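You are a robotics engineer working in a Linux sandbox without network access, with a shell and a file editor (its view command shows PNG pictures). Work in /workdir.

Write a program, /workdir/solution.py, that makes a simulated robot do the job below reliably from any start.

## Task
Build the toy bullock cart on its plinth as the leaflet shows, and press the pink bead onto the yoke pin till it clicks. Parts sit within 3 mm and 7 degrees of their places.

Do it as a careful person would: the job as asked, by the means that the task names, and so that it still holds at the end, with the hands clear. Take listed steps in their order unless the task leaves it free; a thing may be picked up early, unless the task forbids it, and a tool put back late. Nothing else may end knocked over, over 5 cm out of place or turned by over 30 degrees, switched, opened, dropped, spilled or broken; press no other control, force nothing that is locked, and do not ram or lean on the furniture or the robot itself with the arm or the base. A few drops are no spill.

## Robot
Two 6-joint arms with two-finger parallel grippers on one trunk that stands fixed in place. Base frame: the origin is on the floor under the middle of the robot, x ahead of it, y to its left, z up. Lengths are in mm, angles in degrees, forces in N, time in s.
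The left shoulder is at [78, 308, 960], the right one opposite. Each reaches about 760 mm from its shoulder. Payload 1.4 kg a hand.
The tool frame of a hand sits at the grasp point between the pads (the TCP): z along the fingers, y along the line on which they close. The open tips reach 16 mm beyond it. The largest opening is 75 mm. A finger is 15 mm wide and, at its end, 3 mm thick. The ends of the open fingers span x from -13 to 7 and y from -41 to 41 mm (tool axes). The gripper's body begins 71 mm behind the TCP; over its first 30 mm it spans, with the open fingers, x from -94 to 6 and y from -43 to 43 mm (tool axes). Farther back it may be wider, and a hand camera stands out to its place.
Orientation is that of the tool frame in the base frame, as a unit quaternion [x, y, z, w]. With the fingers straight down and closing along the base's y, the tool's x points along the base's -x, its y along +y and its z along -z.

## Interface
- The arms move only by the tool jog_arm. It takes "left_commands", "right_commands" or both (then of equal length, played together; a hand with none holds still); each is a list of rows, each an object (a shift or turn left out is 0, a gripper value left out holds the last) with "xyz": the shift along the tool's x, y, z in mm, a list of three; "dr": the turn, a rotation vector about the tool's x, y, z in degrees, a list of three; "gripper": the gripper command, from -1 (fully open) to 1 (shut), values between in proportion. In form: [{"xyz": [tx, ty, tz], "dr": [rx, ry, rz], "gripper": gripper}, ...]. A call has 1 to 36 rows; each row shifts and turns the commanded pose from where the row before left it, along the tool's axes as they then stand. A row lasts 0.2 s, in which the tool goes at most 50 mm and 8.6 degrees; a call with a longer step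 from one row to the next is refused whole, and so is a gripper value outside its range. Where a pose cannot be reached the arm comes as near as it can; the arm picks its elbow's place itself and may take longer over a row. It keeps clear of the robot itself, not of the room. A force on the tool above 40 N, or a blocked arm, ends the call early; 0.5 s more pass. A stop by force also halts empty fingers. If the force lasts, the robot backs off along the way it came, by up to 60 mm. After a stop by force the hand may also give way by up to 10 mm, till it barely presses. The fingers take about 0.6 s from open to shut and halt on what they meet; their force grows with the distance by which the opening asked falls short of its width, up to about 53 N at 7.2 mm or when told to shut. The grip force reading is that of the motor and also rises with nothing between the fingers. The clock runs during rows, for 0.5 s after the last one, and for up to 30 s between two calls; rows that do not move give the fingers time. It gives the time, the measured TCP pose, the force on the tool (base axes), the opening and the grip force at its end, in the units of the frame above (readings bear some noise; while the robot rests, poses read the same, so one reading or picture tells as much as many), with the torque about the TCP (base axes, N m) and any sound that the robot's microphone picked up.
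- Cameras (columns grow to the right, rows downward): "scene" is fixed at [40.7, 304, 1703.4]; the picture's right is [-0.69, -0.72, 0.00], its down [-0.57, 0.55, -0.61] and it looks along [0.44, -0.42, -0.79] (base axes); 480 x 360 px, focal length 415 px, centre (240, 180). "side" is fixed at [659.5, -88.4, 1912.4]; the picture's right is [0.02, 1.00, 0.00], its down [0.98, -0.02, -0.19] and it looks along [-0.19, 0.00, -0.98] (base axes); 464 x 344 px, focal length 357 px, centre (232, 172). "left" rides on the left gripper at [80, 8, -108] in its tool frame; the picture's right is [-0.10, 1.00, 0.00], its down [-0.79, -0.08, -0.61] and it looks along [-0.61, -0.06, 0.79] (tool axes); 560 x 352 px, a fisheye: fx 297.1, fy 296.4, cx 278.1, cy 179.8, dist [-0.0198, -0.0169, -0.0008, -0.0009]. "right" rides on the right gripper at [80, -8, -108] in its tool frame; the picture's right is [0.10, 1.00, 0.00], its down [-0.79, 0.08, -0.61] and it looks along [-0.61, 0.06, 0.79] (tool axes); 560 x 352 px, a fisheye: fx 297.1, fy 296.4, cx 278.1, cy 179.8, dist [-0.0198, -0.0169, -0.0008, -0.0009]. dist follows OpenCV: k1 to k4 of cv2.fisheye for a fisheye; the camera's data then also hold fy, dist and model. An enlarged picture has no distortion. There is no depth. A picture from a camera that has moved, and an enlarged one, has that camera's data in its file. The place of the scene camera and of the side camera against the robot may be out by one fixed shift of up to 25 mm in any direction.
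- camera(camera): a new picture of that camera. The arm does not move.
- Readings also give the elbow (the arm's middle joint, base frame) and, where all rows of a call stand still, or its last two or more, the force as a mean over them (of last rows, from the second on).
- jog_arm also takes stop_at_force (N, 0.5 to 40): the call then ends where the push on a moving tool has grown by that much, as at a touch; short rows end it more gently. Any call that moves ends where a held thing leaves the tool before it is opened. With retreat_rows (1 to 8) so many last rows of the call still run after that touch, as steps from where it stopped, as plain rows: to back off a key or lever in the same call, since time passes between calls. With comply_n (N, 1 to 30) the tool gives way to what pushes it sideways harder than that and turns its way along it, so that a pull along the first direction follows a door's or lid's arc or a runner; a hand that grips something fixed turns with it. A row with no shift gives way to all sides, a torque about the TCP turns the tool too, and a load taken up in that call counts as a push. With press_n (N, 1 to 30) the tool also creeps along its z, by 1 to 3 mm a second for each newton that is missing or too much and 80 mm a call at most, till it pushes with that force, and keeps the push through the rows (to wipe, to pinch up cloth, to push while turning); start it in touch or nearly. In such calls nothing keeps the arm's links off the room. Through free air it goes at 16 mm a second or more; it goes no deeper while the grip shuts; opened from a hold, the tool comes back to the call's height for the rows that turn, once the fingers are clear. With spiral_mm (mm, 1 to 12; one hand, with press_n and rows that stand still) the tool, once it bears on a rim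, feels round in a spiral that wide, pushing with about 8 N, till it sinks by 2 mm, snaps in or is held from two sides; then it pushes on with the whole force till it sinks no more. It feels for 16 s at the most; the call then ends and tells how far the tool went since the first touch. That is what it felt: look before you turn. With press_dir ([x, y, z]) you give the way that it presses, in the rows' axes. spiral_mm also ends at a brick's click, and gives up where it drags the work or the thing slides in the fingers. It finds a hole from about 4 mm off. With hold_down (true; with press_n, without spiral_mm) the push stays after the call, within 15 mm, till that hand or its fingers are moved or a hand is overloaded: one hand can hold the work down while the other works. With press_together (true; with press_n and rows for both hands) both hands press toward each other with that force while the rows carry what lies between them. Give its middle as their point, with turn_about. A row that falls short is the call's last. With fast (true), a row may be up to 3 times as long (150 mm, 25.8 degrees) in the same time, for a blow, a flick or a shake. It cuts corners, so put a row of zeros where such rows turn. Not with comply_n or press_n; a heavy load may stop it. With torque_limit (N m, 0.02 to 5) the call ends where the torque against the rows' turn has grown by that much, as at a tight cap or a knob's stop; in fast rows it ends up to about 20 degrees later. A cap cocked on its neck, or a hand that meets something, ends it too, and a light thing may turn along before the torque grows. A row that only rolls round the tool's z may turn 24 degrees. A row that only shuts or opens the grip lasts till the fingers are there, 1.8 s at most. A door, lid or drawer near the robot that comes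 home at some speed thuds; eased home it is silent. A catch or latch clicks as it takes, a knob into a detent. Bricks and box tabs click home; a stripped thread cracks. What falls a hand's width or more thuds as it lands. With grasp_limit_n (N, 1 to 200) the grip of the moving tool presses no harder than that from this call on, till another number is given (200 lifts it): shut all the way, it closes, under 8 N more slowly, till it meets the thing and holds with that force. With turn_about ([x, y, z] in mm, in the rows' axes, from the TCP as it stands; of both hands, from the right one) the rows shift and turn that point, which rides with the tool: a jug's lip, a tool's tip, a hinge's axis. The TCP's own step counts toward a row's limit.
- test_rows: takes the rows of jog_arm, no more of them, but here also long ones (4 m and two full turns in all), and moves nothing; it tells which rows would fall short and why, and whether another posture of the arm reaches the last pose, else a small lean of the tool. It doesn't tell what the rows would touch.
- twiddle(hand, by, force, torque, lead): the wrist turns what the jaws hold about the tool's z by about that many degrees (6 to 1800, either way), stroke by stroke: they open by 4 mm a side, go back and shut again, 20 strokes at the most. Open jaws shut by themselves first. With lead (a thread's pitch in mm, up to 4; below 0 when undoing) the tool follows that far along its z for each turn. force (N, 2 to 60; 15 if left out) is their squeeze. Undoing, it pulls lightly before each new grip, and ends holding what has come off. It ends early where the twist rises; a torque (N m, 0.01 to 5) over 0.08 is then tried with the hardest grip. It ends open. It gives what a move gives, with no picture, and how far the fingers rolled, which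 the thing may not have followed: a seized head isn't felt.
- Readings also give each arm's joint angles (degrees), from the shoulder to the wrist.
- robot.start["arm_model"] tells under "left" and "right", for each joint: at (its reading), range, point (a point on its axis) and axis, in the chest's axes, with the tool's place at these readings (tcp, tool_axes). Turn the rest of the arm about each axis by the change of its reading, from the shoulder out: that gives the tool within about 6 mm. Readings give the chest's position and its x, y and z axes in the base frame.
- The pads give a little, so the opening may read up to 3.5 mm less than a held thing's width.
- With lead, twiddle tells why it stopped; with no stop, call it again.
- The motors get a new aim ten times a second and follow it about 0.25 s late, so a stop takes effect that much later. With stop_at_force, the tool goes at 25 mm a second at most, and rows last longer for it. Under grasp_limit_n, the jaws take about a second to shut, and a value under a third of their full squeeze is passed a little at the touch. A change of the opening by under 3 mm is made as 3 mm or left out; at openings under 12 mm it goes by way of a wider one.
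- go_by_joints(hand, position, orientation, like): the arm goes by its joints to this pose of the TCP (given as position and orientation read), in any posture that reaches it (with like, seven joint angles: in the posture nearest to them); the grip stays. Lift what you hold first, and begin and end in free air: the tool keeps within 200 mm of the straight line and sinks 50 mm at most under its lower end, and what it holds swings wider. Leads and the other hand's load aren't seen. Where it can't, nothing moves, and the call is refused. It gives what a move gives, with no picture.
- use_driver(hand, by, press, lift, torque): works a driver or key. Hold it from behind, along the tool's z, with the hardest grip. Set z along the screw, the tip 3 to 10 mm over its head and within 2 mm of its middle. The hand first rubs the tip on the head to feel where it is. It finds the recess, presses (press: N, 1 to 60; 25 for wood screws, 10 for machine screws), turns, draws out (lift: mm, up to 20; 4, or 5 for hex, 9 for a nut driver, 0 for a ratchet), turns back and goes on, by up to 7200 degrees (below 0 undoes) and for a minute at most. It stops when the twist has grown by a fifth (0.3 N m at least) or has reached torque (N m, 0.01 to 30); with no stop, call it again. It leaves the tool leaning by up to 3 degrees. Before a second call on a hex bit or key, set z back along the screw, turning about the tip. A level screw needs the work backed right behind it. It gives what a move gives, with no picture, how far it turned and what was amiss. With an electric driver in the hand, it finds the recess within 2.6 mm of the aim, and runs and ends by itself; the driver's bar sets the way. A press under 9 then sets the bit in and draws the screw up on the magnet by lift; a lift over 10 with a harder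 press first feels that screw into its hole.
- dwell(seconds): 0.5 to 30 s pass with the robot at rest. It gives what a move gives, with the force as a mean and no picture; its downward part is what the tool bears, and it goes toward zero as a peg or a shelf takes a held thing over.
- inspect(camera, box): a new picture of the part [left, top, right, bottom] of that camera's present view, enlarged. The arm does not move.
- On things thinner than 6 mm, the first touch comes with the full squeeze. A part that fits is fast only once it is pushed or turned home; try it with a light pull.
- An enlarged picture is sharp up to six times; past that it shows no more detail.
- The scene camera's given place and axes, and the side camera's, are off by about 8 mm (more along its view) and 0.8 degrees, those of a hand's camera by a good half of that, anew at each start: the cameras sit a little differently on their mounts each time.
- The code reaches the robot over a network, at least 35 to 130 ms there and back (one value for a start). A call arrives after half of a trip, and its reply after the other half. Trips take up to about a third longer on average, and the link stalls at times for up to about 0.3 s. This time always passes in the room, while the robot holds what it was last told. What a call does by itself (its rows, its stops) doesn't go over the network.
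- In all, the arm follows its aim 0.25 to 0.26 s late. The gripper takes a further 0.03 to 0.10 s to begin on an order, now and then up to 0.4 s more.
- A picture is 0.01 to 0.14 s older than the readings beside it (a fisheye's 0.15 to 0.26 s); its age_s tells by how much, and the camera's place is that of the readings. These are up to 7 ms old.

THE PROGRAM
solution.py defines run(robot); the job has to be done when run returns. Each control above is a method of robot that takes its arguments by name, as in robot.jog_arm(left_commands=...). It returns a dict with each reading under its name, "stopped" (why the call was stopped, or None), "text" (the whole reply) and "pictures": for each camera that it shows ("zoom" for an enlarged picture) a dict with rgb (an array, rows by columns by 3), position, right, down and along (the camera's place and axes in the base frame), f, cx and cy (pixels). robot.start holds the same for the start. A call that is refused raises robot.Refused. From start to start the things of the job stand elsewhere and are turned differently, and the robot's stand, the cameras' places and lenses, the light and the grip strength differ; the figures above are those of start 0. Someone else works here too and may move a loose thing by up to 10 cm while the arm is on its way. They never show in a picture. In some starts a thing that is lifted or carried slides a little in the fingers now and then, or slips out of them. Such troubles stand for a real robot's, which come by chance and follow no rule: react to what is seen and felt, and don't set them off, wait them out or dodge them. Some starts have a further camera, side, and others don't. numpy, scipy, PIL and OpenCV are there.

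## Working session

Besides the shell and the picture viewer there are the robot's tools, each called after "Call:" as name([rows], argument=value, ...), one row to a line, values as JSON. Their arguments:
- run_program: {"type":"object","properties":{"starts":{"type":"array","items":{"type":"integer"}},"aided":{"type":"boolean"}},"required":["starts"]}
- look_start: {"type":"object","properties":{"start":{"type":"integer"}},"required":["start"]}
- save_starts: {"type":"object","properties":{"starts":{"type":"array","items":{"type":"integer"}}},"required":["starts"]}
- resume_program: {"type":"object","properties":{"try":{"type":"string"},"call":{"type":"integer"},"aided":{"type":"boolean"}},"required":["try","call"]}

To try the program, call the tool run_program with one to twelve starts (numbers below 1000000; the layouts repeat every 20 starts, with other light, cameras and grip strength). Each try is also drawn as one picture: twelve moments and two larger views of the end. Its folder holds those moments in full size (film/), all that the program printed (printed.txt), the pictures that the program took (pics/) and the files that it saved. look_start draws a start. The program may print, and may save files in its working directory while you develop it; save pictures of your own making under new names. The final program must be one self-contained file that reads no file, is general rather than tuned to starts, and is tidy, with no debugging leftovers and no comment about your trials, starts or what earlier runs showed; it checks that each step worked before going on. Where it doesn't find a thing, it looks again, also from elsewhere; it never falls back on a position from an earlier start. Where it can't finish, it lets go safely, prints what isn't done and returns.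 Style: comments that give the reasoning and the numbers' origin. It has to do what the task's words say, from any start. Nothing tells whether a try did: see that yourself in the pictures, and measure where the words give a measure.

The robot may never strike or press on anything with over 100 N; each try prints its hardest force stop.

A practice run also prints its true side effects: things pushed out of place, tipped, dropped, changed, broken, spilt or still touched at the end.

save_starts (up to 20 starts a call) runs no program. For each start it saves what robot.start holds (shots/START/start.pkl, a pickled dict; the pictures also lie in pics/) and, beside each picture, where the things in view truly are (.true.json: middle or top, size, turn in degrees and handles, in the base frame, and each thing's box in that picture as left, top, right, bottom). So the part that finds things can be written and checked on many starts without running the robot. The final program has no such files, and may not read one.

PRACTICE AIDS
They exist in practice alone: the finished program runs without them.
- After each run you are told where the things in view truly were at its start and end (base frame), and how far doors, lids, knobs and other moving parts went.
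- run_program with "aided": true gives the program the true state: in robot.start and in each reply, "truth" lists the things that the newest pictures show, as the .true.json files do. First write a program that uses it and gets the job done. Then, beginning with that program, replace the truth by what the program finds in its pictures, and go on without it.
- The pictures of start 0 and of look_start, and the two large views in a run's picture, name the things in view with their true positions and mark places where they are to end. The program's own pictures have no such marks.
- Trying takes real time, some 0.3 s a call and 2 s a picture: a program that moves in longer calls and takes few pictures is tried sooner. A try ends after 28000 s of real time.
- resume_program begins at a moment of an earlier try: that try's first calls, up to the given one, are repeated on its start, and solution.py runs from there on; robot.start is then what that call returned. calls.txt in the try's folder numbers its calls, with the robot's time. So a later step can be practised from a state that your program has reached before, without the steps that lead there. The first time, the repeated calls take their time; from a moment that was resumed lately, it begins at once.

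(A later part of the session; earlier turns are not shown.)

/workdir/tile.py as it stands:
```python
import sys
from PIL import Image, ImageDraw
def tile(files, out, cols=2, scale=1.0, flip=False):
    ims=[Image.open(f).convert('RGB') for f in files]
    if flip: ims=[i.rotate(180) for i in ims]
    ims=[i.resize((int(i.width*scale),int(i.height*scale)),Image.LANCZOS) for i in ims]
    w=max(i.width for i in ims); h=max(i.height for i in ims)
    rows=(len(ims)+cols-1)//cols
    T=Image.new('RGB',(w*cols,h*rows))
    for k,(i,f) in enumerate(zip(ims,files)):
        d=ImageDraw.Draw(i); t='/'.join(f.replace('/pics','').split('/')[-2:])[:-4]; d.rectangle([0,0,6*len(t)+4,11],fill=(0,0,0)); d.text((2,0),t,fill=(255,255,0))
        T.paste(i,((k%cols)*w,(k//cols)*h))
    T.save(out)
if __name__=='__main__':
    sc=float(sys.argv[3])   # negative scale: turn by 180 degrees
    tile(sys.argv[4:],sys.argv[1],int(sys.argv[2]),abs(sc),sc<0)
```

View /workdir/v/t.png

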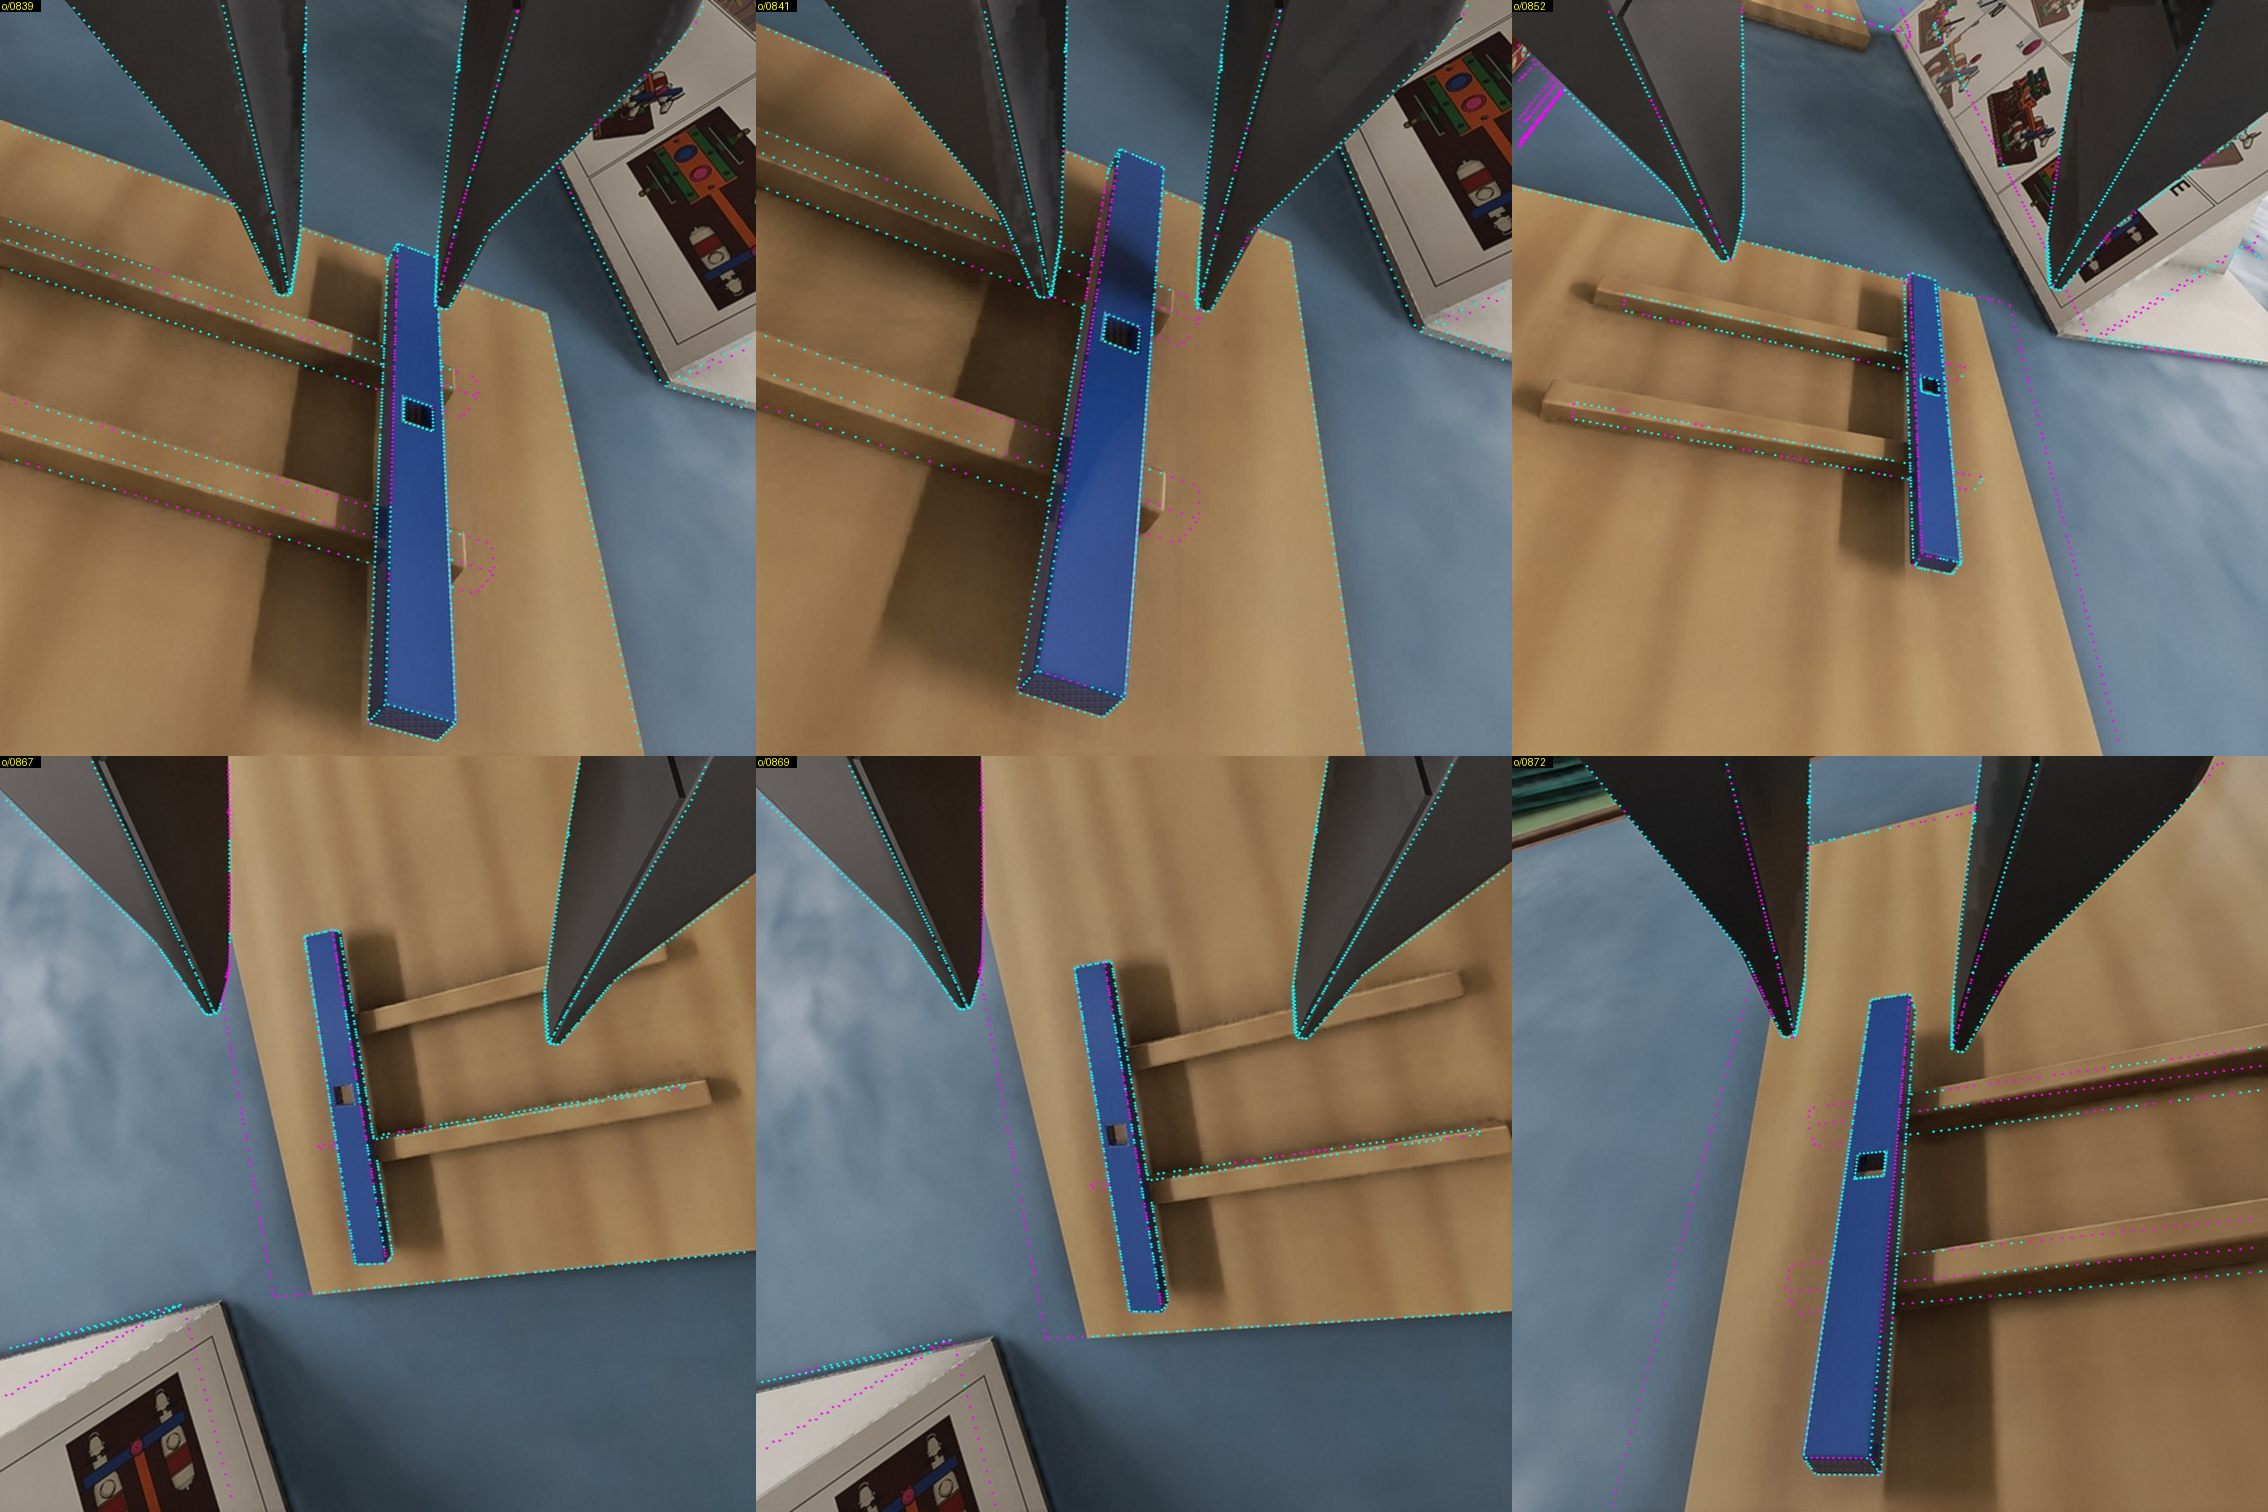

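```bash
cd /workdir; awk -F'[][ ]' '($2>=985 && $2<=1062)' runs/032_start59/log.txt | grep -v "look " | cut -c1-190 | sed 's/ \+/ /g; s/was \[.*\]\] \[/ [/'
```

```text
[986 1707/3178] roll 0 of 23 0.71 left -166.7
[986 1707/3178] roll 8 of 23 0.85 left -179.0
[986 1707/3178] roll 15 of 23 0.84 left 179.0
[986 1707/3178] roll 23 of 23 0.81 left 174.3
[986 1707/3178] put yoke at [ 480. -520. 740.] up [0. 0. 1.] z [ 0.16 0.25 -0.96]
[992 1717/3219] tightness [6.0, 7.5]
[992 1717/3219] pick yoke right cost 16.3 direct w 11.4 at [ 501. -487. 756.] z [-0.16 -0.26 -0.95] grasp [-38. 0. 16.] q [-21. 58. 67. 56. -19. 100.]
[992 1717/3219] opening 12.000000000000004 [7.04 6.98 6.93 6.87]
[996 1743/3256] trim [[-0.7, -6.4, 0.3]] [ 0. 0. -0.03 0. -2.01 1.93] False
[997 1745/3258] trim [[-5.8, -1.6, -3.9]] [ 0. 0. 0.95 0. -1.12 1.13] False
[998 1746/3259] trim [[-2.4, -3.1, -0.5]] [ 0. -0.03 0.22 0. -1.25 0. ] False
[999 1748/3261] trim [[-2.8, -3.5, -0.9]] [ 0. 0.01 0.23 0. -1.41 0. ] False
[1000 1749/3263] trim [[-2.7, -3.4, -0.5]] [ 0. -0.04 0.24 0. -1.38 0. ] False
[1001 1750/3265] trim [[-2.3, -3.7, -1.3]] [ 0. 0. 0.37 0. -1.36 1.81] False
[1002 1752/3266] grasp error [-2.1 -1.2 2.1] [ 1.8 1.5 -3. ]
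[1003 1753/3268] width 10.8
[1004 1755/3272] fit yoke at [567. -83. 815.] z [ 0.15 0.29 -0.94] q [ 20. 56. 52. 56. 13. -35.]
[1004 1755/3272] rooms [20. 20. 20. 20.] [1.2 1.9 3.2 inf]
[1006 1761/3286] miss [[-9.39, -7.35, 27.25], [-9.3, -4.57, 27.45]]  [-1.1 0.3 -4. ] sd [0.95 0.27 0.74]
[1007 1765/3293] views 29 [(7.2, [-0.0, -0.83, -0.56]), (7.2, [0.21, -0.8, -0.56]), (7.4, [0.18, -0.68, -0.71])] took [-0. -0.83 -0.56]
[1008 1765/3294] miss [[-8.8, -7.11, 26.79], [-8.69, -4.27, 27.05]]  [ 0.9 0.3 -4.1] sd [0.33 0.24 0.27]
[1009 1766/3298] trim [[0.9, -0.3, -10.4], [1.2, -0.5, -10.6]] [ 0. 0. 0. -0.69 -0.19 -0.56] False
[1010 1768/3301] trim [[-5.0, 1.0, -10.7], [-4.8, 0.9, -10.8]] [0. 0. 0. 0.43 0.78 0. ] False
[1011 1770/3304] nudge blocked [ 0.1 0. -1.6 1.3 0.3 0. ]
[1013 1770/3308] miss [[-1.61, -3.66, 18.24], [-1.61, -3.44, 18.51]]  [-0.9 0.4 -0.3] sd [0.36 0.21 0.34]
[1014 1770/3311] miss [[-1.29, -2.93, 17.59], [-1.29, -2.73, 17.83]]  [-0.4 0.3 -0.3] sd [0.29 0.21 0.25]
[1014 1770/3311] trim [[-1.8, 2.6, -1.0], [-1.7, 2.5, -1.3]] [ 0. -0.35 0. 0. 0.89 0. ] False
[1015 1772/3317] trim [[-1.5, 2.0, -0.8], [-1.4, 1.9, -0.9]] [ 0. -0.4 0. 0. 0.69 0. ] False
[1016 1774/3322] trim [[-2.1, 1.0, -1.4], [-2.0, 0.9, -1.1]] [ 0. -0.57 0.34 0. 0.48 0. ] False
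[1017 1775/3328] nudge blocked [ 0. 0.5 -2.1 1.2 -0. 0. ]
[1020 1777/3341] miss [[-3.18, 1.94, 17.33], [-3.18, 2.22, 17.03]]  [-0.6 -0.4 -0.4] sd [1.17 0.43 0.91]
[1021 1777/3345] miss [[-2.16, 2.08, 16.82], [-2.15, 2.08, 16.21]]  [ 0.4 -0.9 -0. ] sd [0.38 0.27 0.33]
[1021 1777/3345] trim [[2.9, 0.8, -0.2], [2.9, 0.8, 0.4]] [-0.03 -0.46 0. -0.69 0. -0.04] False
[1022 1780/3351] trim [[-0.5, -0.5, -1.1], [-0.4, -0.5, 0.1]] [-0.03 -0.49 0. 0.12 0. 0. ] False
[1023 1781/3356] nudge blocked [-0.1 -0.2 -1.4 1. 0. 0. ]
[1026 1783/3367] miss [[-2.3, 1.26, 13.52], [-2.29, 1.54, 12.78]]  [-0.6 -1.1 -0.4] sd [1.25 0.48 0.9 ]
[1027 1783/3371] miss [[-1.27, 1.12, 13.33], [-1.26, 1.08, 12.3]]  [ 0.2 -1.5 0.1] sd [0.39 0.27 0.34]
[1027 1783/3371] trim [[1.6, 0.5, 3.3], [1.6, 0.6, 4.3]] [ 0. -0.91 0. -0.19 -0.02 0. ] False
[1028 1785/3376] trim [[0.9, 1.3, 4.9], [0.9, 1.3, 5.9]] [ 0. -1.07 -0.03 0. 0.27 0.04] False
[1029 1787/3381] trim [[1.0, 0.6, 0.5], [1.0, 0.6, 1.9]] [ 0.02 -0.51 -0.25 0. 0. 0. ] False
[1030 1788/3384] trim [[1.0, -0.5, -4.2], [0.9, -0.5, -2.5]] [ 0. -0. 0. -0.33 -0.23 0. ] False
[1031 1789/3386] trim [[-4.0, -0.5, -5.4], [-4.0, -0.6, -3.4]] [ 0. -0.54 0.8 0. 0.25 0. ] False
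[1032 1791/3390] trim [[-2.0, 0.1, -8.5], [-2.0, 0.1, -6.5]] [0. 0. 0.04 0. 0.24 0.04] False
[1034 1792/3395] miss [[1.52, -0.3, 26.69], [1.59, -0.33, 24.41]]  [-1.1 -3.3 0. ] sd [0.46 0.24 0.38]
[1035 1792/3397] miss [[1.07, -0.14, 27.06], [1.14, -0.17, 24.76]]  [-0.8 -3.3 0. ] sd [0.35 0.24 0.28]
[1035 1792/3397] trim [[-0.7, -1.0, -10.4], [-0.8, -1.0, -8.1]] [ 0. 0. 0. -0.2 -0.2 0. ] False
[1036 1794/3400] trim [[-0.5, -0.5, -10.2], [-0.5, -0.5, -8.0]] [-0.03 0. 0. -0.3 0. 0. ] False
[1037 1795/3401] trim [[-4.7, 0.4, -14.8], [-4.6, 0.3, -12.2]] [0. 0.89 0. 0.32 0.57 0. ] False
[1038 1796/3405] trim [[1.0, -0.1, -0.8], [1.0, -0.1, 0.9]] [-0.05 -0.51 0. -0.2 0. 0. ] False
[1039 1798/3408] trim [[-3.0, -2.0, -10.4], [-3.0, -2.0, -7.9]] [ 0. 0. 0. 0.4 -0.24 0. ] False
[1040 1799/3409] trim [[-4.0, -0.2, -12.3], [-4.0, -0.3, -10.0]] [0. 0.63 0. 0.34 0.35 0. ] False
[1042 1800/3414] miss [[0.18, -0.95, 15.71], [0.22, -0.89, 14.02]]  [ 0.5 -2.4 -0.1] sd [0.36 0.2 0.32]
[1043 1800/3417] miss [[0.08, -1.43, 16.15], [0.12, -1.27, 14.39]]  [ 0.7 -2.5 -0.2] sd [0.3 0.21 0.27]
[1043 1800/3417] trim [[-1.3, 0.7, 0.4], [-1.1, 0.6, 2.2]] [ 0. -0.68 0. 0.26 0.3 0. ] False
[1044 1803/3423] trim [[-1.9, -1.7, -2.5], [-1.9, -1.7, -0.5]] [ 0. -0.46 0. 0.51 -0.29 0. ] False
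[1045 1804/3425] trim [[-5.6, -1.6, -11.0], [-5.5, -1.7, -8.5]] [0.04 0. 0. 0.9 0. 0. ] False
[1046 1805/3426] trim [[-3.3, -0.8, -11.0], [-3.3, -0.9, -8.8]] [0.04 0. 0. 0.31 0. 0. ] False
[1047 1806/3429] trim [[-0.9, 0.1, -10.1], [-0.8, 0.0, -8.1]] [ 0.04 0. 0. -0.28 0. 0. ] False
[1048 1808/3431] trim [[-2.2, -1.4, -11.1], [-2.2, -1.5, -9.0]] [ 0. 0. 0. 0.12 -0.19 0. ] False
[1050 1809/3436] miss [[-0.0, -1.79, 27.03], [0.05, -1.64, 24.97]]  [-0.1 -3. -0.2] sd [0.35 0.19 0.31]
[1051 1809/3439] miss [[-0.16, -1.86, 27.27], [-0.1, -1.66, 25.2]]  [ 0.1 -3. -0.3] sd [0.3 0.21 0.25]
[1051 1809/3439] trim [[-1.5, 0.9, -10.7], [-1.4, 0.8, -8.6]] [ 0. 0.56 0. -0.25 0.4 0. ] False
[1052 1811/3442] trim [[-1.2, -1.5, -7.4], [-1.2, -1.6, -5.1]] [ 0. 0. 0. 0.11 -0.3 0. ] False
[1053 1812/3445] trim [[2.0, 0.4, -3.0], [2.1, 0.4, -1.4]] [-0.03 -0. 0. -0.6 0. -0.16] False
[1054 1813/3449] trim [[1.8, 0.3, -0.1], [1.8, 0.3, 1.6]] [-0.04 -0.56 0. -0.38 0. 0. ] False
[1055 1815/3452] trim [[2.6, 0.5, -7.0], [2.6, 0.5, -5.1]] [-0.04 0. 0. -0.92 0. 0. ] False
[1056 1816/3454] trim [[-1.4, -0.3, -7.5], [-1.4, -0.3, -5.2]] [0. 0. 0. 0. 0. 0.] True
[1057 1816/3456] miss [[0.24, -1.77, 25.05], [0.31, -1.69, 22.71]]  [-0.4 -3.4 -0.1] sd [0.32 0.17 0.3 ]
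[1058 1816/3458] miss [[0.49, -1.68, 24.79], [0.56, -1.58, 22.4]]  [-0.3 -3.4 -0.2] sd [0.29 0.2 0.24]
[1059 1818/3462] TROUBLE the yoke can not be lined up
[1060 1820/3464] CHECKPOINT 1060 17
[1060 1820/3465] fit yoke at [567. -84. 815.] z [ 0.16 0.28 -0.95] q [ 21. 56. 51. 57. 12. -38.]
[1060 1820/3465] rooms [20. 20. 20. 20.] [1.3 2.2 3.5 inf]
```

```bash
cd /workdir; awk -F'[][ ]' '($2>=183 && $2<=300)' runs/032_start46/log.txt | grep -E "look|TROUBLE|pick|put|fit|find|stabbed|wiggled" | cut -c1-130 | sed 's/ \+/ /g' | head -70; grep -h "grasp error" runs/03[12]_*/log.txt | sed 's/.*error \[\([^]]*\)\].*/\1/' | awk '{n=sqrt($1*$1+$2*$2+$3*$3); printf "%.1f ", n}'
```

```text
[183 373/639] look right j1 tray 0.32 plint 0.60 bullo 0.17 bullo 0.76
[184 373/642] look left j1 plint 0.69 bullo 0.21 bullo 0.66
[186 378/651] look left j0 plint 0.75 bullo 0.20 bullo 0.67
[189 381/657] look right j0 plint 0.72 bullo 0.19 bullo 0.76
[190 381/659] look left j0 plint 0.74 bullo 0.19 bullo 0.61
[191 383/662] stabbed [[0.49, 0.08, 1.03], [0.5, -0.03, -0.5]] lag [ 0.1 1.4 -0.1 -1.2 0. 0.1]
[192 383/664] look right j0 plint 0.50 bullo 0.76
[193 383/666] look left j1 plint 0.66 bullo 0.20 bullo 0.58
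[196 388/673] look right j1 tray 0.24 plint 0.64 bullo 0.68
[197 388/676] look left j3 plint 0.71 bullo 0.22 bullo 0.50
[197 388/676] TROUBLE the bullock does not sit right
[199 392/681] look right j0 plint 0.11 bullo 0.10 bullo 0.09
[199 392/681] find bullock True (array([ 446., -162., 794.]), array([0. , 0.01, 1. ])) ['8007 0.78 4405']
[199 392/682] pick bullock right cost 0.3 direct w 27.3 at [ 446. -155. 802.] z [-0. -0.11 -0.99] grasp [ 8. -0. 51.] q [ 30. 
[201 395/686] look right j0 plint 0.06 bullo 0.17 bullo 0.75
[203 398/690] look right j0 plint 0.04 bullo 0.17 bullo 0.71
[206 403/697] fit bullock at [ 457. -144. 750.] z [-0. -0.13 -0.99] q [ 30. 47. 80. 55. -8. -65.]
[208 404/700] look right j0 tray 0.00 plint 0.63 bullo 0.38 bullo 0.73
[210 407/707] look left j3 plint 0.74 bullo 0.22 bullo 0.69
[214 412/717] look right j3 plint 0.69 bullo 0.57
[215 412/721] look left j3 stake 0.31 plint 0.20 bullo 0.45 bullo 0.44
[217 418/732] look left j1 stake 0.40 plint 0.37 bullo 0.18
[220 424/743] look right j3 plint 0.76 bullo 0.35
[221 424/747] look left j3 stake 0.44 stake 0.23 plint 0.38 bullo 0.64
[225 432/758] look right j0 tray 0.13 plint 0.73 bullo 0.61
[226 432/762] look left j0 stake 0.42 plint 0.36 bullo 0.58
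[228 436/768] stabbed [[0.61, -2.75, -1.6], [0.62, -2.72, -2.8]] lag [-0.1 1. -0.2 -1.2 0. -0.1]
[229 436/770] look right j0 plint 0.71 bullo 0.70
[230 436/772] look left j0 stake 0.40 plint 0.34 bullo 0.56
[232 439/777] look right j0 plint 0.75 bullo 0.66
[233 439/780] look left j0 tray 0.41 stake 0.43 stake 0.40 plint 0.37 bullo 0.57
[235 446/793] look left j3 plint 0.11 bullo 0.63
[241 455/806] look right j1 plint 0.65 bullo 0.73
[242 455/810] look left j3 plint 0.16 bullo 0.60
[249 464/824] look right j1 plint 0.64 bullo 0.57
[250 464/827] look left j1 plint 0.16 bullo 0.54
[252 467/832] look right j1 tray 0.11 plint 0.66 bullo 0.73
[253 467/835] look left j1 plint 0.17 bullo 0.51
[255 470/840] look right j1 plint 0.73 bullo 0.71
[256 470/843] look left j1 tray 0.12 stake 0.29 plint 0.50 bullo 0.17 bullo 0.50
[259 474/849] look right j0 plint 0.71 bullo 0.55
[260 474/852] look left j1 tray 0.11 stake 0.43 stake 0.39 plint 0.49 bullo 0.16 bullo 0.56
[265 481/862] look right j1 plint 0.74 bullo 0.73
[266 481/864] look left j1 tray 0.10 stake 0.43 stake 0.41 plint 0.49 bullo 0.17 bullo 0.58
[268 485/870] stabbed [[-4.48, 7.33, -0.8], [-4.48, 7.5, -0.17]] lag [ 0. 0.7 0.3 -0.5 0. 0. ]
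[269 485/871] look right j0 plint 0.74 bullo 0.71
[270 485/874] look left j1 tray 0.13 stake 0.24 plint 0.43 bullo 0.17 bullo 0.55
[272 488/879] look right j0 plint 0.76 bullo 0.73
[273 488/882] look left j0 tray 0.11 stake 0.37 plint 0.45 bullo 0.14 bullo 0.44
[276 493/888] look right j0 plint 0.58 bullo 0.64
[277 493/891] look left j3 plint 0.19 bullo 0.20 bullo 0.67
[281 499/902] look right j1 plint 0.67 bullo 0.72
[282 499/905] look left j1 plint 0.53 bullo 0.17 bullo 0.53
[286 506/914] stabbed [[-1.94, 4.44, 0.78], [-1.9, 4.13, -1.48]] lag [-0. 1.2 -0.5 -0.7 -0. -0.1]
[287 506/916] look right j0 plint 0.65 bullo 0.40 bullo 0.74
[288 506/918] look left j1 plint 0.52 bullo 0.18 bullo 0.57
[291 511/924] look right j0 plint 0.76 bullo 0.20 bullo 0.76
[292 511/927] look left j1 plint 0.52 bullo 0.16 bullo 0.66
[292 511/927] TROUBLE the bullock does not sit right
[292 511/927] TROUBLE giving up on bullock
[292 511/927] pick bed left cost 5.6 direct w 9.7 at [567. 271. 781.] z [ 0.32 0.01 -0.95] grasp [ -0. -50. 5.] q [-4. 54. 70. 
[295 521/937] look left j0 tray 0.45 bed 0.68
[297 524/940] look left j0 tray 0.44 bed 0.61
[300 527/944] look left j0 tray 0.43 bed 0.58
0.2 0.7 1.2 1.3 1.3 1.8 0.7 1.6 1.3 1.4 1.9 1.4 1.7 1.4 1.5 1.3 0.2 1.6 1.0 0.6 1.4 0.7 1.5 1.1 1.4 1.7 0.7 0.8 1.2 1.1 0.7 1.5 1.5 2.2 0.9 0.3 1.2 1.4 0.7 1.3 1.2 1.2 0.5 1.3 4.9 0.6 1.0 0.8 1.6 1.2 1.4 1.7 1.3 1.8 1.0 1.1 0.7 0.3 1.3 0.1 1.2 1.2 1.1 1.2 1.3 3.5 1.2 0.6 1.2 1.7 1.0 1.4 0.8 2.0 4.1 3.2 2.9 1.3 
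```

```bash
cd /workdir; sed -n '/^class Thing/,$p' src/e_world.py; sed -n '/def track/,$p' src/c_sight.py
```

```text
class Thing(Node):
    def __init__(self, world, name):
        self.kind = world.kinds[name]
        super().__init__(world, name, self.kind.shape)
        self.homes = []         # (tray, pose on it): where such a part is kept
        self.seats = []         # (base, pose on it): where it belongs
        self.checked = True     # false while its pose is only a guess from afar
        self.support = 0.0      # the share of its edges that showed when it was last found
        self.large = self.shape.reach > 140         # plinth, trays and leaflet, which can only stand flat on the table
        self.good = world.GOOD - 0.08 * (name in ('bullock', 'plinth', 'bed'))      # many of their edges are faint
        self.grips = []         # (hand, grasp): how it has been taken so far
        self.must_click = name == 'bead'        # till the click has been heard

    def jolt(self, size):
        """Allows for a push: what lies loose slides and turns; what is held or fitted may tilt, too."""
        if self.parent is None:
            level = 0.03 if self.large else 0.4
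            self.loosen(size * np.array([level, level, 1]) * 150 / (60 + self.shape.reach), size * np.array([2.5, 2.5, level]))
        else:
            self.loosen(2.5 * size, 1.2 * size)


class World(Belief):
    """All things on the table, and how they are found in pictures."""

    def __init__(self):
        super().__init__()
        self.kinds, self.hands = make_kinds(), []
        self.table = Node(self, 'table')
        self.leaflet, self.left_tray, self.right_tray, self.plinth = (
            Thing(self, name) for name in ('leaflet', 'left tray', 'right tray', 'plinth'))

        left, right, across = self.left_tray, self.right_tray, turn(Z, -90 * DEG)
        self.parts = []
        for name, tray, pose in (
                [('bed', left, shift(BED_AT) @ across)]
                + [('wheel', left, shift(place) @ along(X)) for place in WHEELS_AT]
                + [('red stake' if 0 < k < 5 else 'yellow stake', right, shift(place)) for k, place in enumerate(STAKES_AT)]
                + [('rail', right, shift(place) @ across) for place in RAILS_AT] + [('yoke', right, shift(YOKE_AT) @ across)]):
            self.parts.append(Thing(self, name))
            self.parts[-1].homes = [(tray, pose)]
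            self.parts[-1].put(tray, pose, 1.5, np.array([1.2, 1.2, 0.4]))
        self.bed, self.racked = self.parts[0], list(self.parts)
        self.plinth_place, self.plinth_stops = np.eye(4), []        # where it is to stand, and where it may on the way
        for name, tray, holes in (('bullock', None, []), ('bullock', None, []), ('driver', right, RIGHT_HOLES),
                                  ('churn', right, RIGHT_HOLES), ('bead', None, []), ('linchpin', left, LEFT_HOLES),
                                  ('linchpin', left, LEFT_HOLES)):
            self.parts.append(Thing(self, name))
            self.parts[-1].homes = [(tray, shift(*hole, 0)) for hole in holes]

    def named(self, name):
        return [part for part in self.parts if part.name == name]

    def hide(self, thing):
        self.scenery = [other for other in self.scenery if not other.rides_on(thing)]

    def lose(self, thing):
        """A thing that isn't where it was believed to be has no place till it is found again."""
        self.hide(thing)
        thing.hand_over(None)
        thing.checked = False

    def ground(self, points, without=()):
        """The height of what lies under the points: table, tray, plinth or bed."""
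        height = np.full(points.shape[:-1], float(TABLE_TOP))
        for slab, half, top in ((self.left_tray, TRAY_HALF, 0), (self.right_tray, TRAY_HALF, 0), (self.plinth, PLINTH_HALF, SLAB),
                                (self.bed, DECK_HALF, DECK)):
            if slab in self.scenery and slab not in without and (slab is not self.bed or slab.parent is not None):
                height[np.all(abs(carry(inverse(slab.pose()), points)[..., :2]) < half, -1)] = slab.pose()[2, 3] + top
        return height

    def settle(self, shape, poses):
        """The poses, raised or lowered till the shape just touches the ground."""
        points = carry(poses, shape.extremes)
        ground = TABLE_TOP if shape.reach > 140 else self.ground(points)
        return shift((ground - points[..., 2]).max(-1)[..., None] * Z) @ poses

    def overhang(self, thing):
        """How far a loose thing's middle lies beyond all that it could rest on. From one side, a turned part looks
        much the same whether it leans toward the camera or away; only a pose that it can keep is likely."""
        points = carry(thing.pose(), thing.shape.points)
        heights = np.maximum(points[:, 2] - self.ground(points), 0)
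        feet = points[heights < heights.min() + 1.5 + 0.15 * thing.shape.reach] - thing.middle()
        return max(0, -(feet[:, :2] @ unit(SPREAD_OUT[::9, :2]).T).max(0).min()) * (thing.parent is None)

    def on_table(self, points, margins):
        """Whether the points lie over the table, at least that far from its near edge and from its sides."""
        low, high = self.table.shape.points.min(0)[:2] + margins, self.table.shape.points.max(0)[:2] - margins
        points = carry(inverse(self.table.pose()), points)[..., :2]
        return np.all((points > low) & (points < high), -1)

    def see_table(self, pictures):
        """Takes the rectangle round all large blue patches before the robot for the table; its near edge sets the direction."""
        points = []
        for picture in pictures:
            hue = opponent(picture.reduced(2).rgb)[..., 1:]
            blue = cv2.morphologyEx(np.uint8(np.all((hue < (-0.05, -0.07)) & (hue > -0.5), -1)), cv2.MORPH_OPEN, np.ones((5, 5)))
            _, labels, sizes, _ = cv2.connectedComponentsWithStats(blue)
            for label in np.flatnonzero(sizes[1:, 4] > 0.02 * blue.size):
                patch = picture.level_points(2 * np.argwhere(labels == label + 1)[:, ::-1] + 0.5, TABLE_TOP)
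                if np.mean(np.all(abs(patch[:, :2] - (600, 0)) < (250, 500), 1)) > 0.1:
                    points.append(patch)
        points = np.vstack(points)
        points = points[(abs(points[:, 0] - 550) < 350) & (abs(points[:, 1]) < 900)]
        poses = shift(0, -50, TABLE_TOP) @ turn(Z, np.arange(-10, 10, 0.5) * DEG)
        points = carry(inverse(poses), points[ConvexHull(points[:, :2]).vertices])
        best = np.argmax(points[..., 0].min(1))
        (near, right, _), left = points[best].min(0), points[best, :, 1].max()
        self.table.shape = Shape([box('table', (near, near + 900), (right, left), (-1, 0))], 50, 100)
        self.place(self.table, None, poses[best], 0, 0)

    def place(self, thing, parent, local, degrees, mm):
        """Enters a thing as found there, with the parts that are racked on it or fitted to it."""
        thing.put(parent, local, degrees, mm)
        self.hide(thing)
        self.scenery += [thing] + [part for part in self.parts if part is not thing and part.rides_on(thing)]

    def try_out(self, thing, odds, parent, local):
        """Enters a thing at a guessed pose and fits it to the picture. Returns the share of its edges found."""
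        picture = odds.picture
        if parent is not None:
            self.place(thing, parent, local, 2, np.array([0.5, 0.5, 0.3]))
        elif thing.large:
            self.place(thing, None, local, np.array([0.1, 0.1, 8]), np.array([40, 40, 0.1]))
        else:
            # Near the edge of a tray it may well lean on that edge.
            uneven = np.ptp(self.ground(thing.shape.reach * SPREAD_OUT + carry(local, thing.shape.middle))) > 0
            self.place(thing, None, local, np.array([14, 14, 20] if uneven else [4, 4, 20]), np.array([25, 25, 5 if uneven else 1.2]))
        group = [other for other in self.scenery if other.rides_on(thing)]
        pixels = thing.shape.reach * picture.focal / picture.project(thing.middle())[1]
        moved = np.zeros(len(self.spread))
        for size in [size for size in (4, 2) if pixels > 25 * size]:
            moved = self.fit(picture.reduced(size), group, self.spread, moved, [(4, 3, 2.5, 2), (2.5, 2, 1.5)], 150)[0]
        _, self.spread, edges = self.fit(picture, group, self.spread, moved, [(3, 2.5, 2), (2, 1.5, 1.2)], 250)
        return sum(e.support * e.worth.sum() for e in edges) / (sum(e.worth.sum() for e in edges) + 2)

    def find(self, thing, all_odds, allowed, believed=()):
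        """Seeks a thing in these pictures, at the allowed points, and enters it if it is there."""
        shape, guesses = thing.shape, []
        for odds in all_odds:
            for seed in odds.seeds(shape, allowed, 2 if thing.large else 5):
                guesses += [(score, odds, None, pose) for score, pose in odds.best_poses(
                    shape, thing.kind.turns, seed, lambda poses: self.settle(shape, poses), 3)]
            for base, local in [*thing.homes, *thing.seats, *believed]:
                pose = local if base is None else base.pose() @ local
                if (base is None or base in self.scenery) and allowed(carry(pose, shape.middle)):
                    guesses.append((1.2 * odds.score(shape, pose[None], 1)[0], odds, base, local))
        before, best, least = self.remember(), (0, None), 0.12 * np.median([shape.face(way)[2] for way in (50, 100, 150)])
        for score, odds, parent, local in sorted(guesses, key=lambda guess: -guess[0])[:5 if thing.large else 15]:
            if 0.55 * score > best[0]:      # else it could hardly win
                thing.support = support = self.try_out(thing, odds, parent, local)
                merit = odds.score(shape, thing.pose()[None], 0.5)[0] * support ** 3
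                DEBUG.append((thing.name, score, support, merit, thing.middle()))
                if support > self.FAIR + 0.05 and merit > least and self.on_table(thing.middle(), (-5, 20)):
                    # Of two poses that fit alike, the one in a rack or seat is the likelier.
                    merit *= max(0.4, 1 - self.overhang(thing) / 8) if parent is None else 1.3
                    if merit > best[0]:
                        best = merit, self.remember()
                self.restore(before)
        if best[0] > 0:
            self.restore(best[1])
            for odds in all_odds:
                odds.add([other for other in self.scenery if other.rides_on(thing)])
        return best[0] > 0


DEBUG = []
    def track(self, picture, things):
        """Corrects the belief by a picture. Returns the edges of each thing that should show."""
        moved = self.rough_fit(picture, things)
        moved, self.spread, edges = self.fit(picture, things, self.spread, moved,
                                             [(3.5, 3, 2.5, 2), (2.5, 1.8, 1.4), (1.5, 1.2, 1.2)], 450)
        return edges

    def fit(self, picture, things, spread, moved, rounds, count):
        """An iterated Kalman update, begun that far from the prior. Each round finds the edges anew and then
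        narrows down on them. Returns the whole step made in the state, the new covariance and the edges."""
        for blurs in rounds:
            edges = self.edges(picture, things, count)
            if not edges:
                self.correct(-moved)
                return 0 * moved, spread, []
            for e in edges:
                e.measure()
            motion = np.vstack([e.thing.motion_against(picture.camera, e.middle) for e in edges])
            reach = spread @ motion.T
            doubt, start, move = motion @ reach, -motion @ moved, np.zeros(len(motion))
            for blur in blurs:
                matrix, vector = np.zeros_like(doubt), np.zeros_like(move)
                for k, e in enumerate(edges):
                    own = slice(6 * k, 6 * k + 6)
                    evidence = e.evidence(move[own], blur)
                    if e.support > self.FAIR - 0.05 * blur:
                        matrix[own, own], vector[own] = evidence
                gain = np.linalg.inv(np.eye(len(move)) + matrix @ doubt)
                pull = gain @ (vector - matrix @ start)
                move = start + doubt @ pull
            self.correct(reach @ pull - moved)
            moved = reach @ pull
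        spread = spread - reach @ gain @ matrix @ reach.T
        return moved, (spread + spread.T) / 2, edges

    def rough_fit(self, picture, things):
        """Brings the outlines to within a few pixels. Returns the step made in the state.

        Each thing in turn, the plainest first, is slid over the picture as far as its doubt allows, with all
        that would have to move along. The best few places are tried out in a reduced picture."""
        moved, spread, done = np.zeros(len(self.spread)), self.spread, set()
        edges = self.edges(picture, things, 100)
        while any(e.thing not in done for e in edges):
            leader = max((e for e in edges if e.thing not in done), key=lambda e: e.worth.sum() * np.ptp(e.pixels, axis=0).min())
            done.add(leader.thing)
            motions = {e: e.thing.motion_against(picture.camera, e.middle) for e in edges}
            slide = leader.flow.mean(0) @ motions[leader]
            doubt = slide @ spread @ slide.T
            rows = leader.rows @ motions[leader]
            scatter = np.sqrt(np.quantile(dot(rows @ spread, rows), 0.8))
            if scatter < 2.5:
                continue
            radius = min(3.5 * np.sqrt(np.linalg.eigvalsh(doubt)[-1]) + 3, 250)
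            step = np.clip(radius / 11, 1.5, max(1.5, np.ptp(leader.pixels, axis=0).max() / 20, radius / 25))
            shifts = step * (np.argwhere(np.ones((2 * int(radius / step) + 1,) * 2)) - int(radius / step))
            doubt += np.eye(2) * (step / 2) ** 2
            far = dot(shifts @ np.linalg.inv(doubt), shifts)
            shifts, far = shifts[far < 14], far[far < 14]
            states = spread @ slide.T @ np.linalg.inv(doubt)
            group = []
            for e in edges:
                own = e.flow.mean(0) @ motions[e]
                if e is leader or np.trace(own @ states @ doubt @ (own @ states).T) > 0.75 * np.trace(own @ spread @ own.T):
                    group.append(e)
            colours = opponent(cv2.GaussianBlur(picture.rgb, (0, 0), 0.45 * step))
            scores = sum(e.agreement(colours, np.swapaxes(e.flow @ (motions[e] @ states) @ shifts.T, 1, 2), step) for e in group)
            scores = scores / sum(e.worth.sum() for e in group) - 0.003 * far
            usual, top, tries = np.median(scores), scores.max(), []
            sizes = [size for size in (4, 2) if scatter > 3 * size and np.ptp(leader.pixels, axis=0).max() > 25 * size] + [1]
            group = [e.thing for e in group]
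            while len(tries) < 3 and scores.max() >= top - 0.35 * (top - usual):
                best = np.argmax(scores)
                scores[np.linalg.norm(shifts - shifts[best], axis=1) < 3.5 * step] = -1
                tried = states @ shifts[best]
                self.correct(tried)
                for size in sizes:
                    tried, after, found = self.fit(picture.reduced(size), group, spread, tried, [(4, 3, 2.5, 2, 1.5)], 120)
                support = sum(e.support * e.worth.sum() for e in found) / (sum(e.worth.sum() for e in found) + 3)
                tries.append((support - 0.003 * far[best], tried, after))
                self.correct(-tried)
                if support > self.GOOD:
                    break
            support, tried, after = max(tries, key=lambda one: one[0])
            if support > self.FAIR:
                self.correct(tried)
                moved, spread = moved + tried, after
                edges = self.edges(picture, things, 100)
        return moved
```

```bash
cd /workdir; python tile.py v/t.png 4 0.7 runs/032_start46/o/0199.jpg runs/032_start46/o/0203.jpg runs/032_start46/o/0208.jpg runs/032_start46/o/0210.jpg runs/032_start46/o/0214.jpg runs/032_start46/o/0215.jpg runs/032_start46/o/0241.jpg runs/032_start46/o/0242.jpg
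```

```text
(no output)
```

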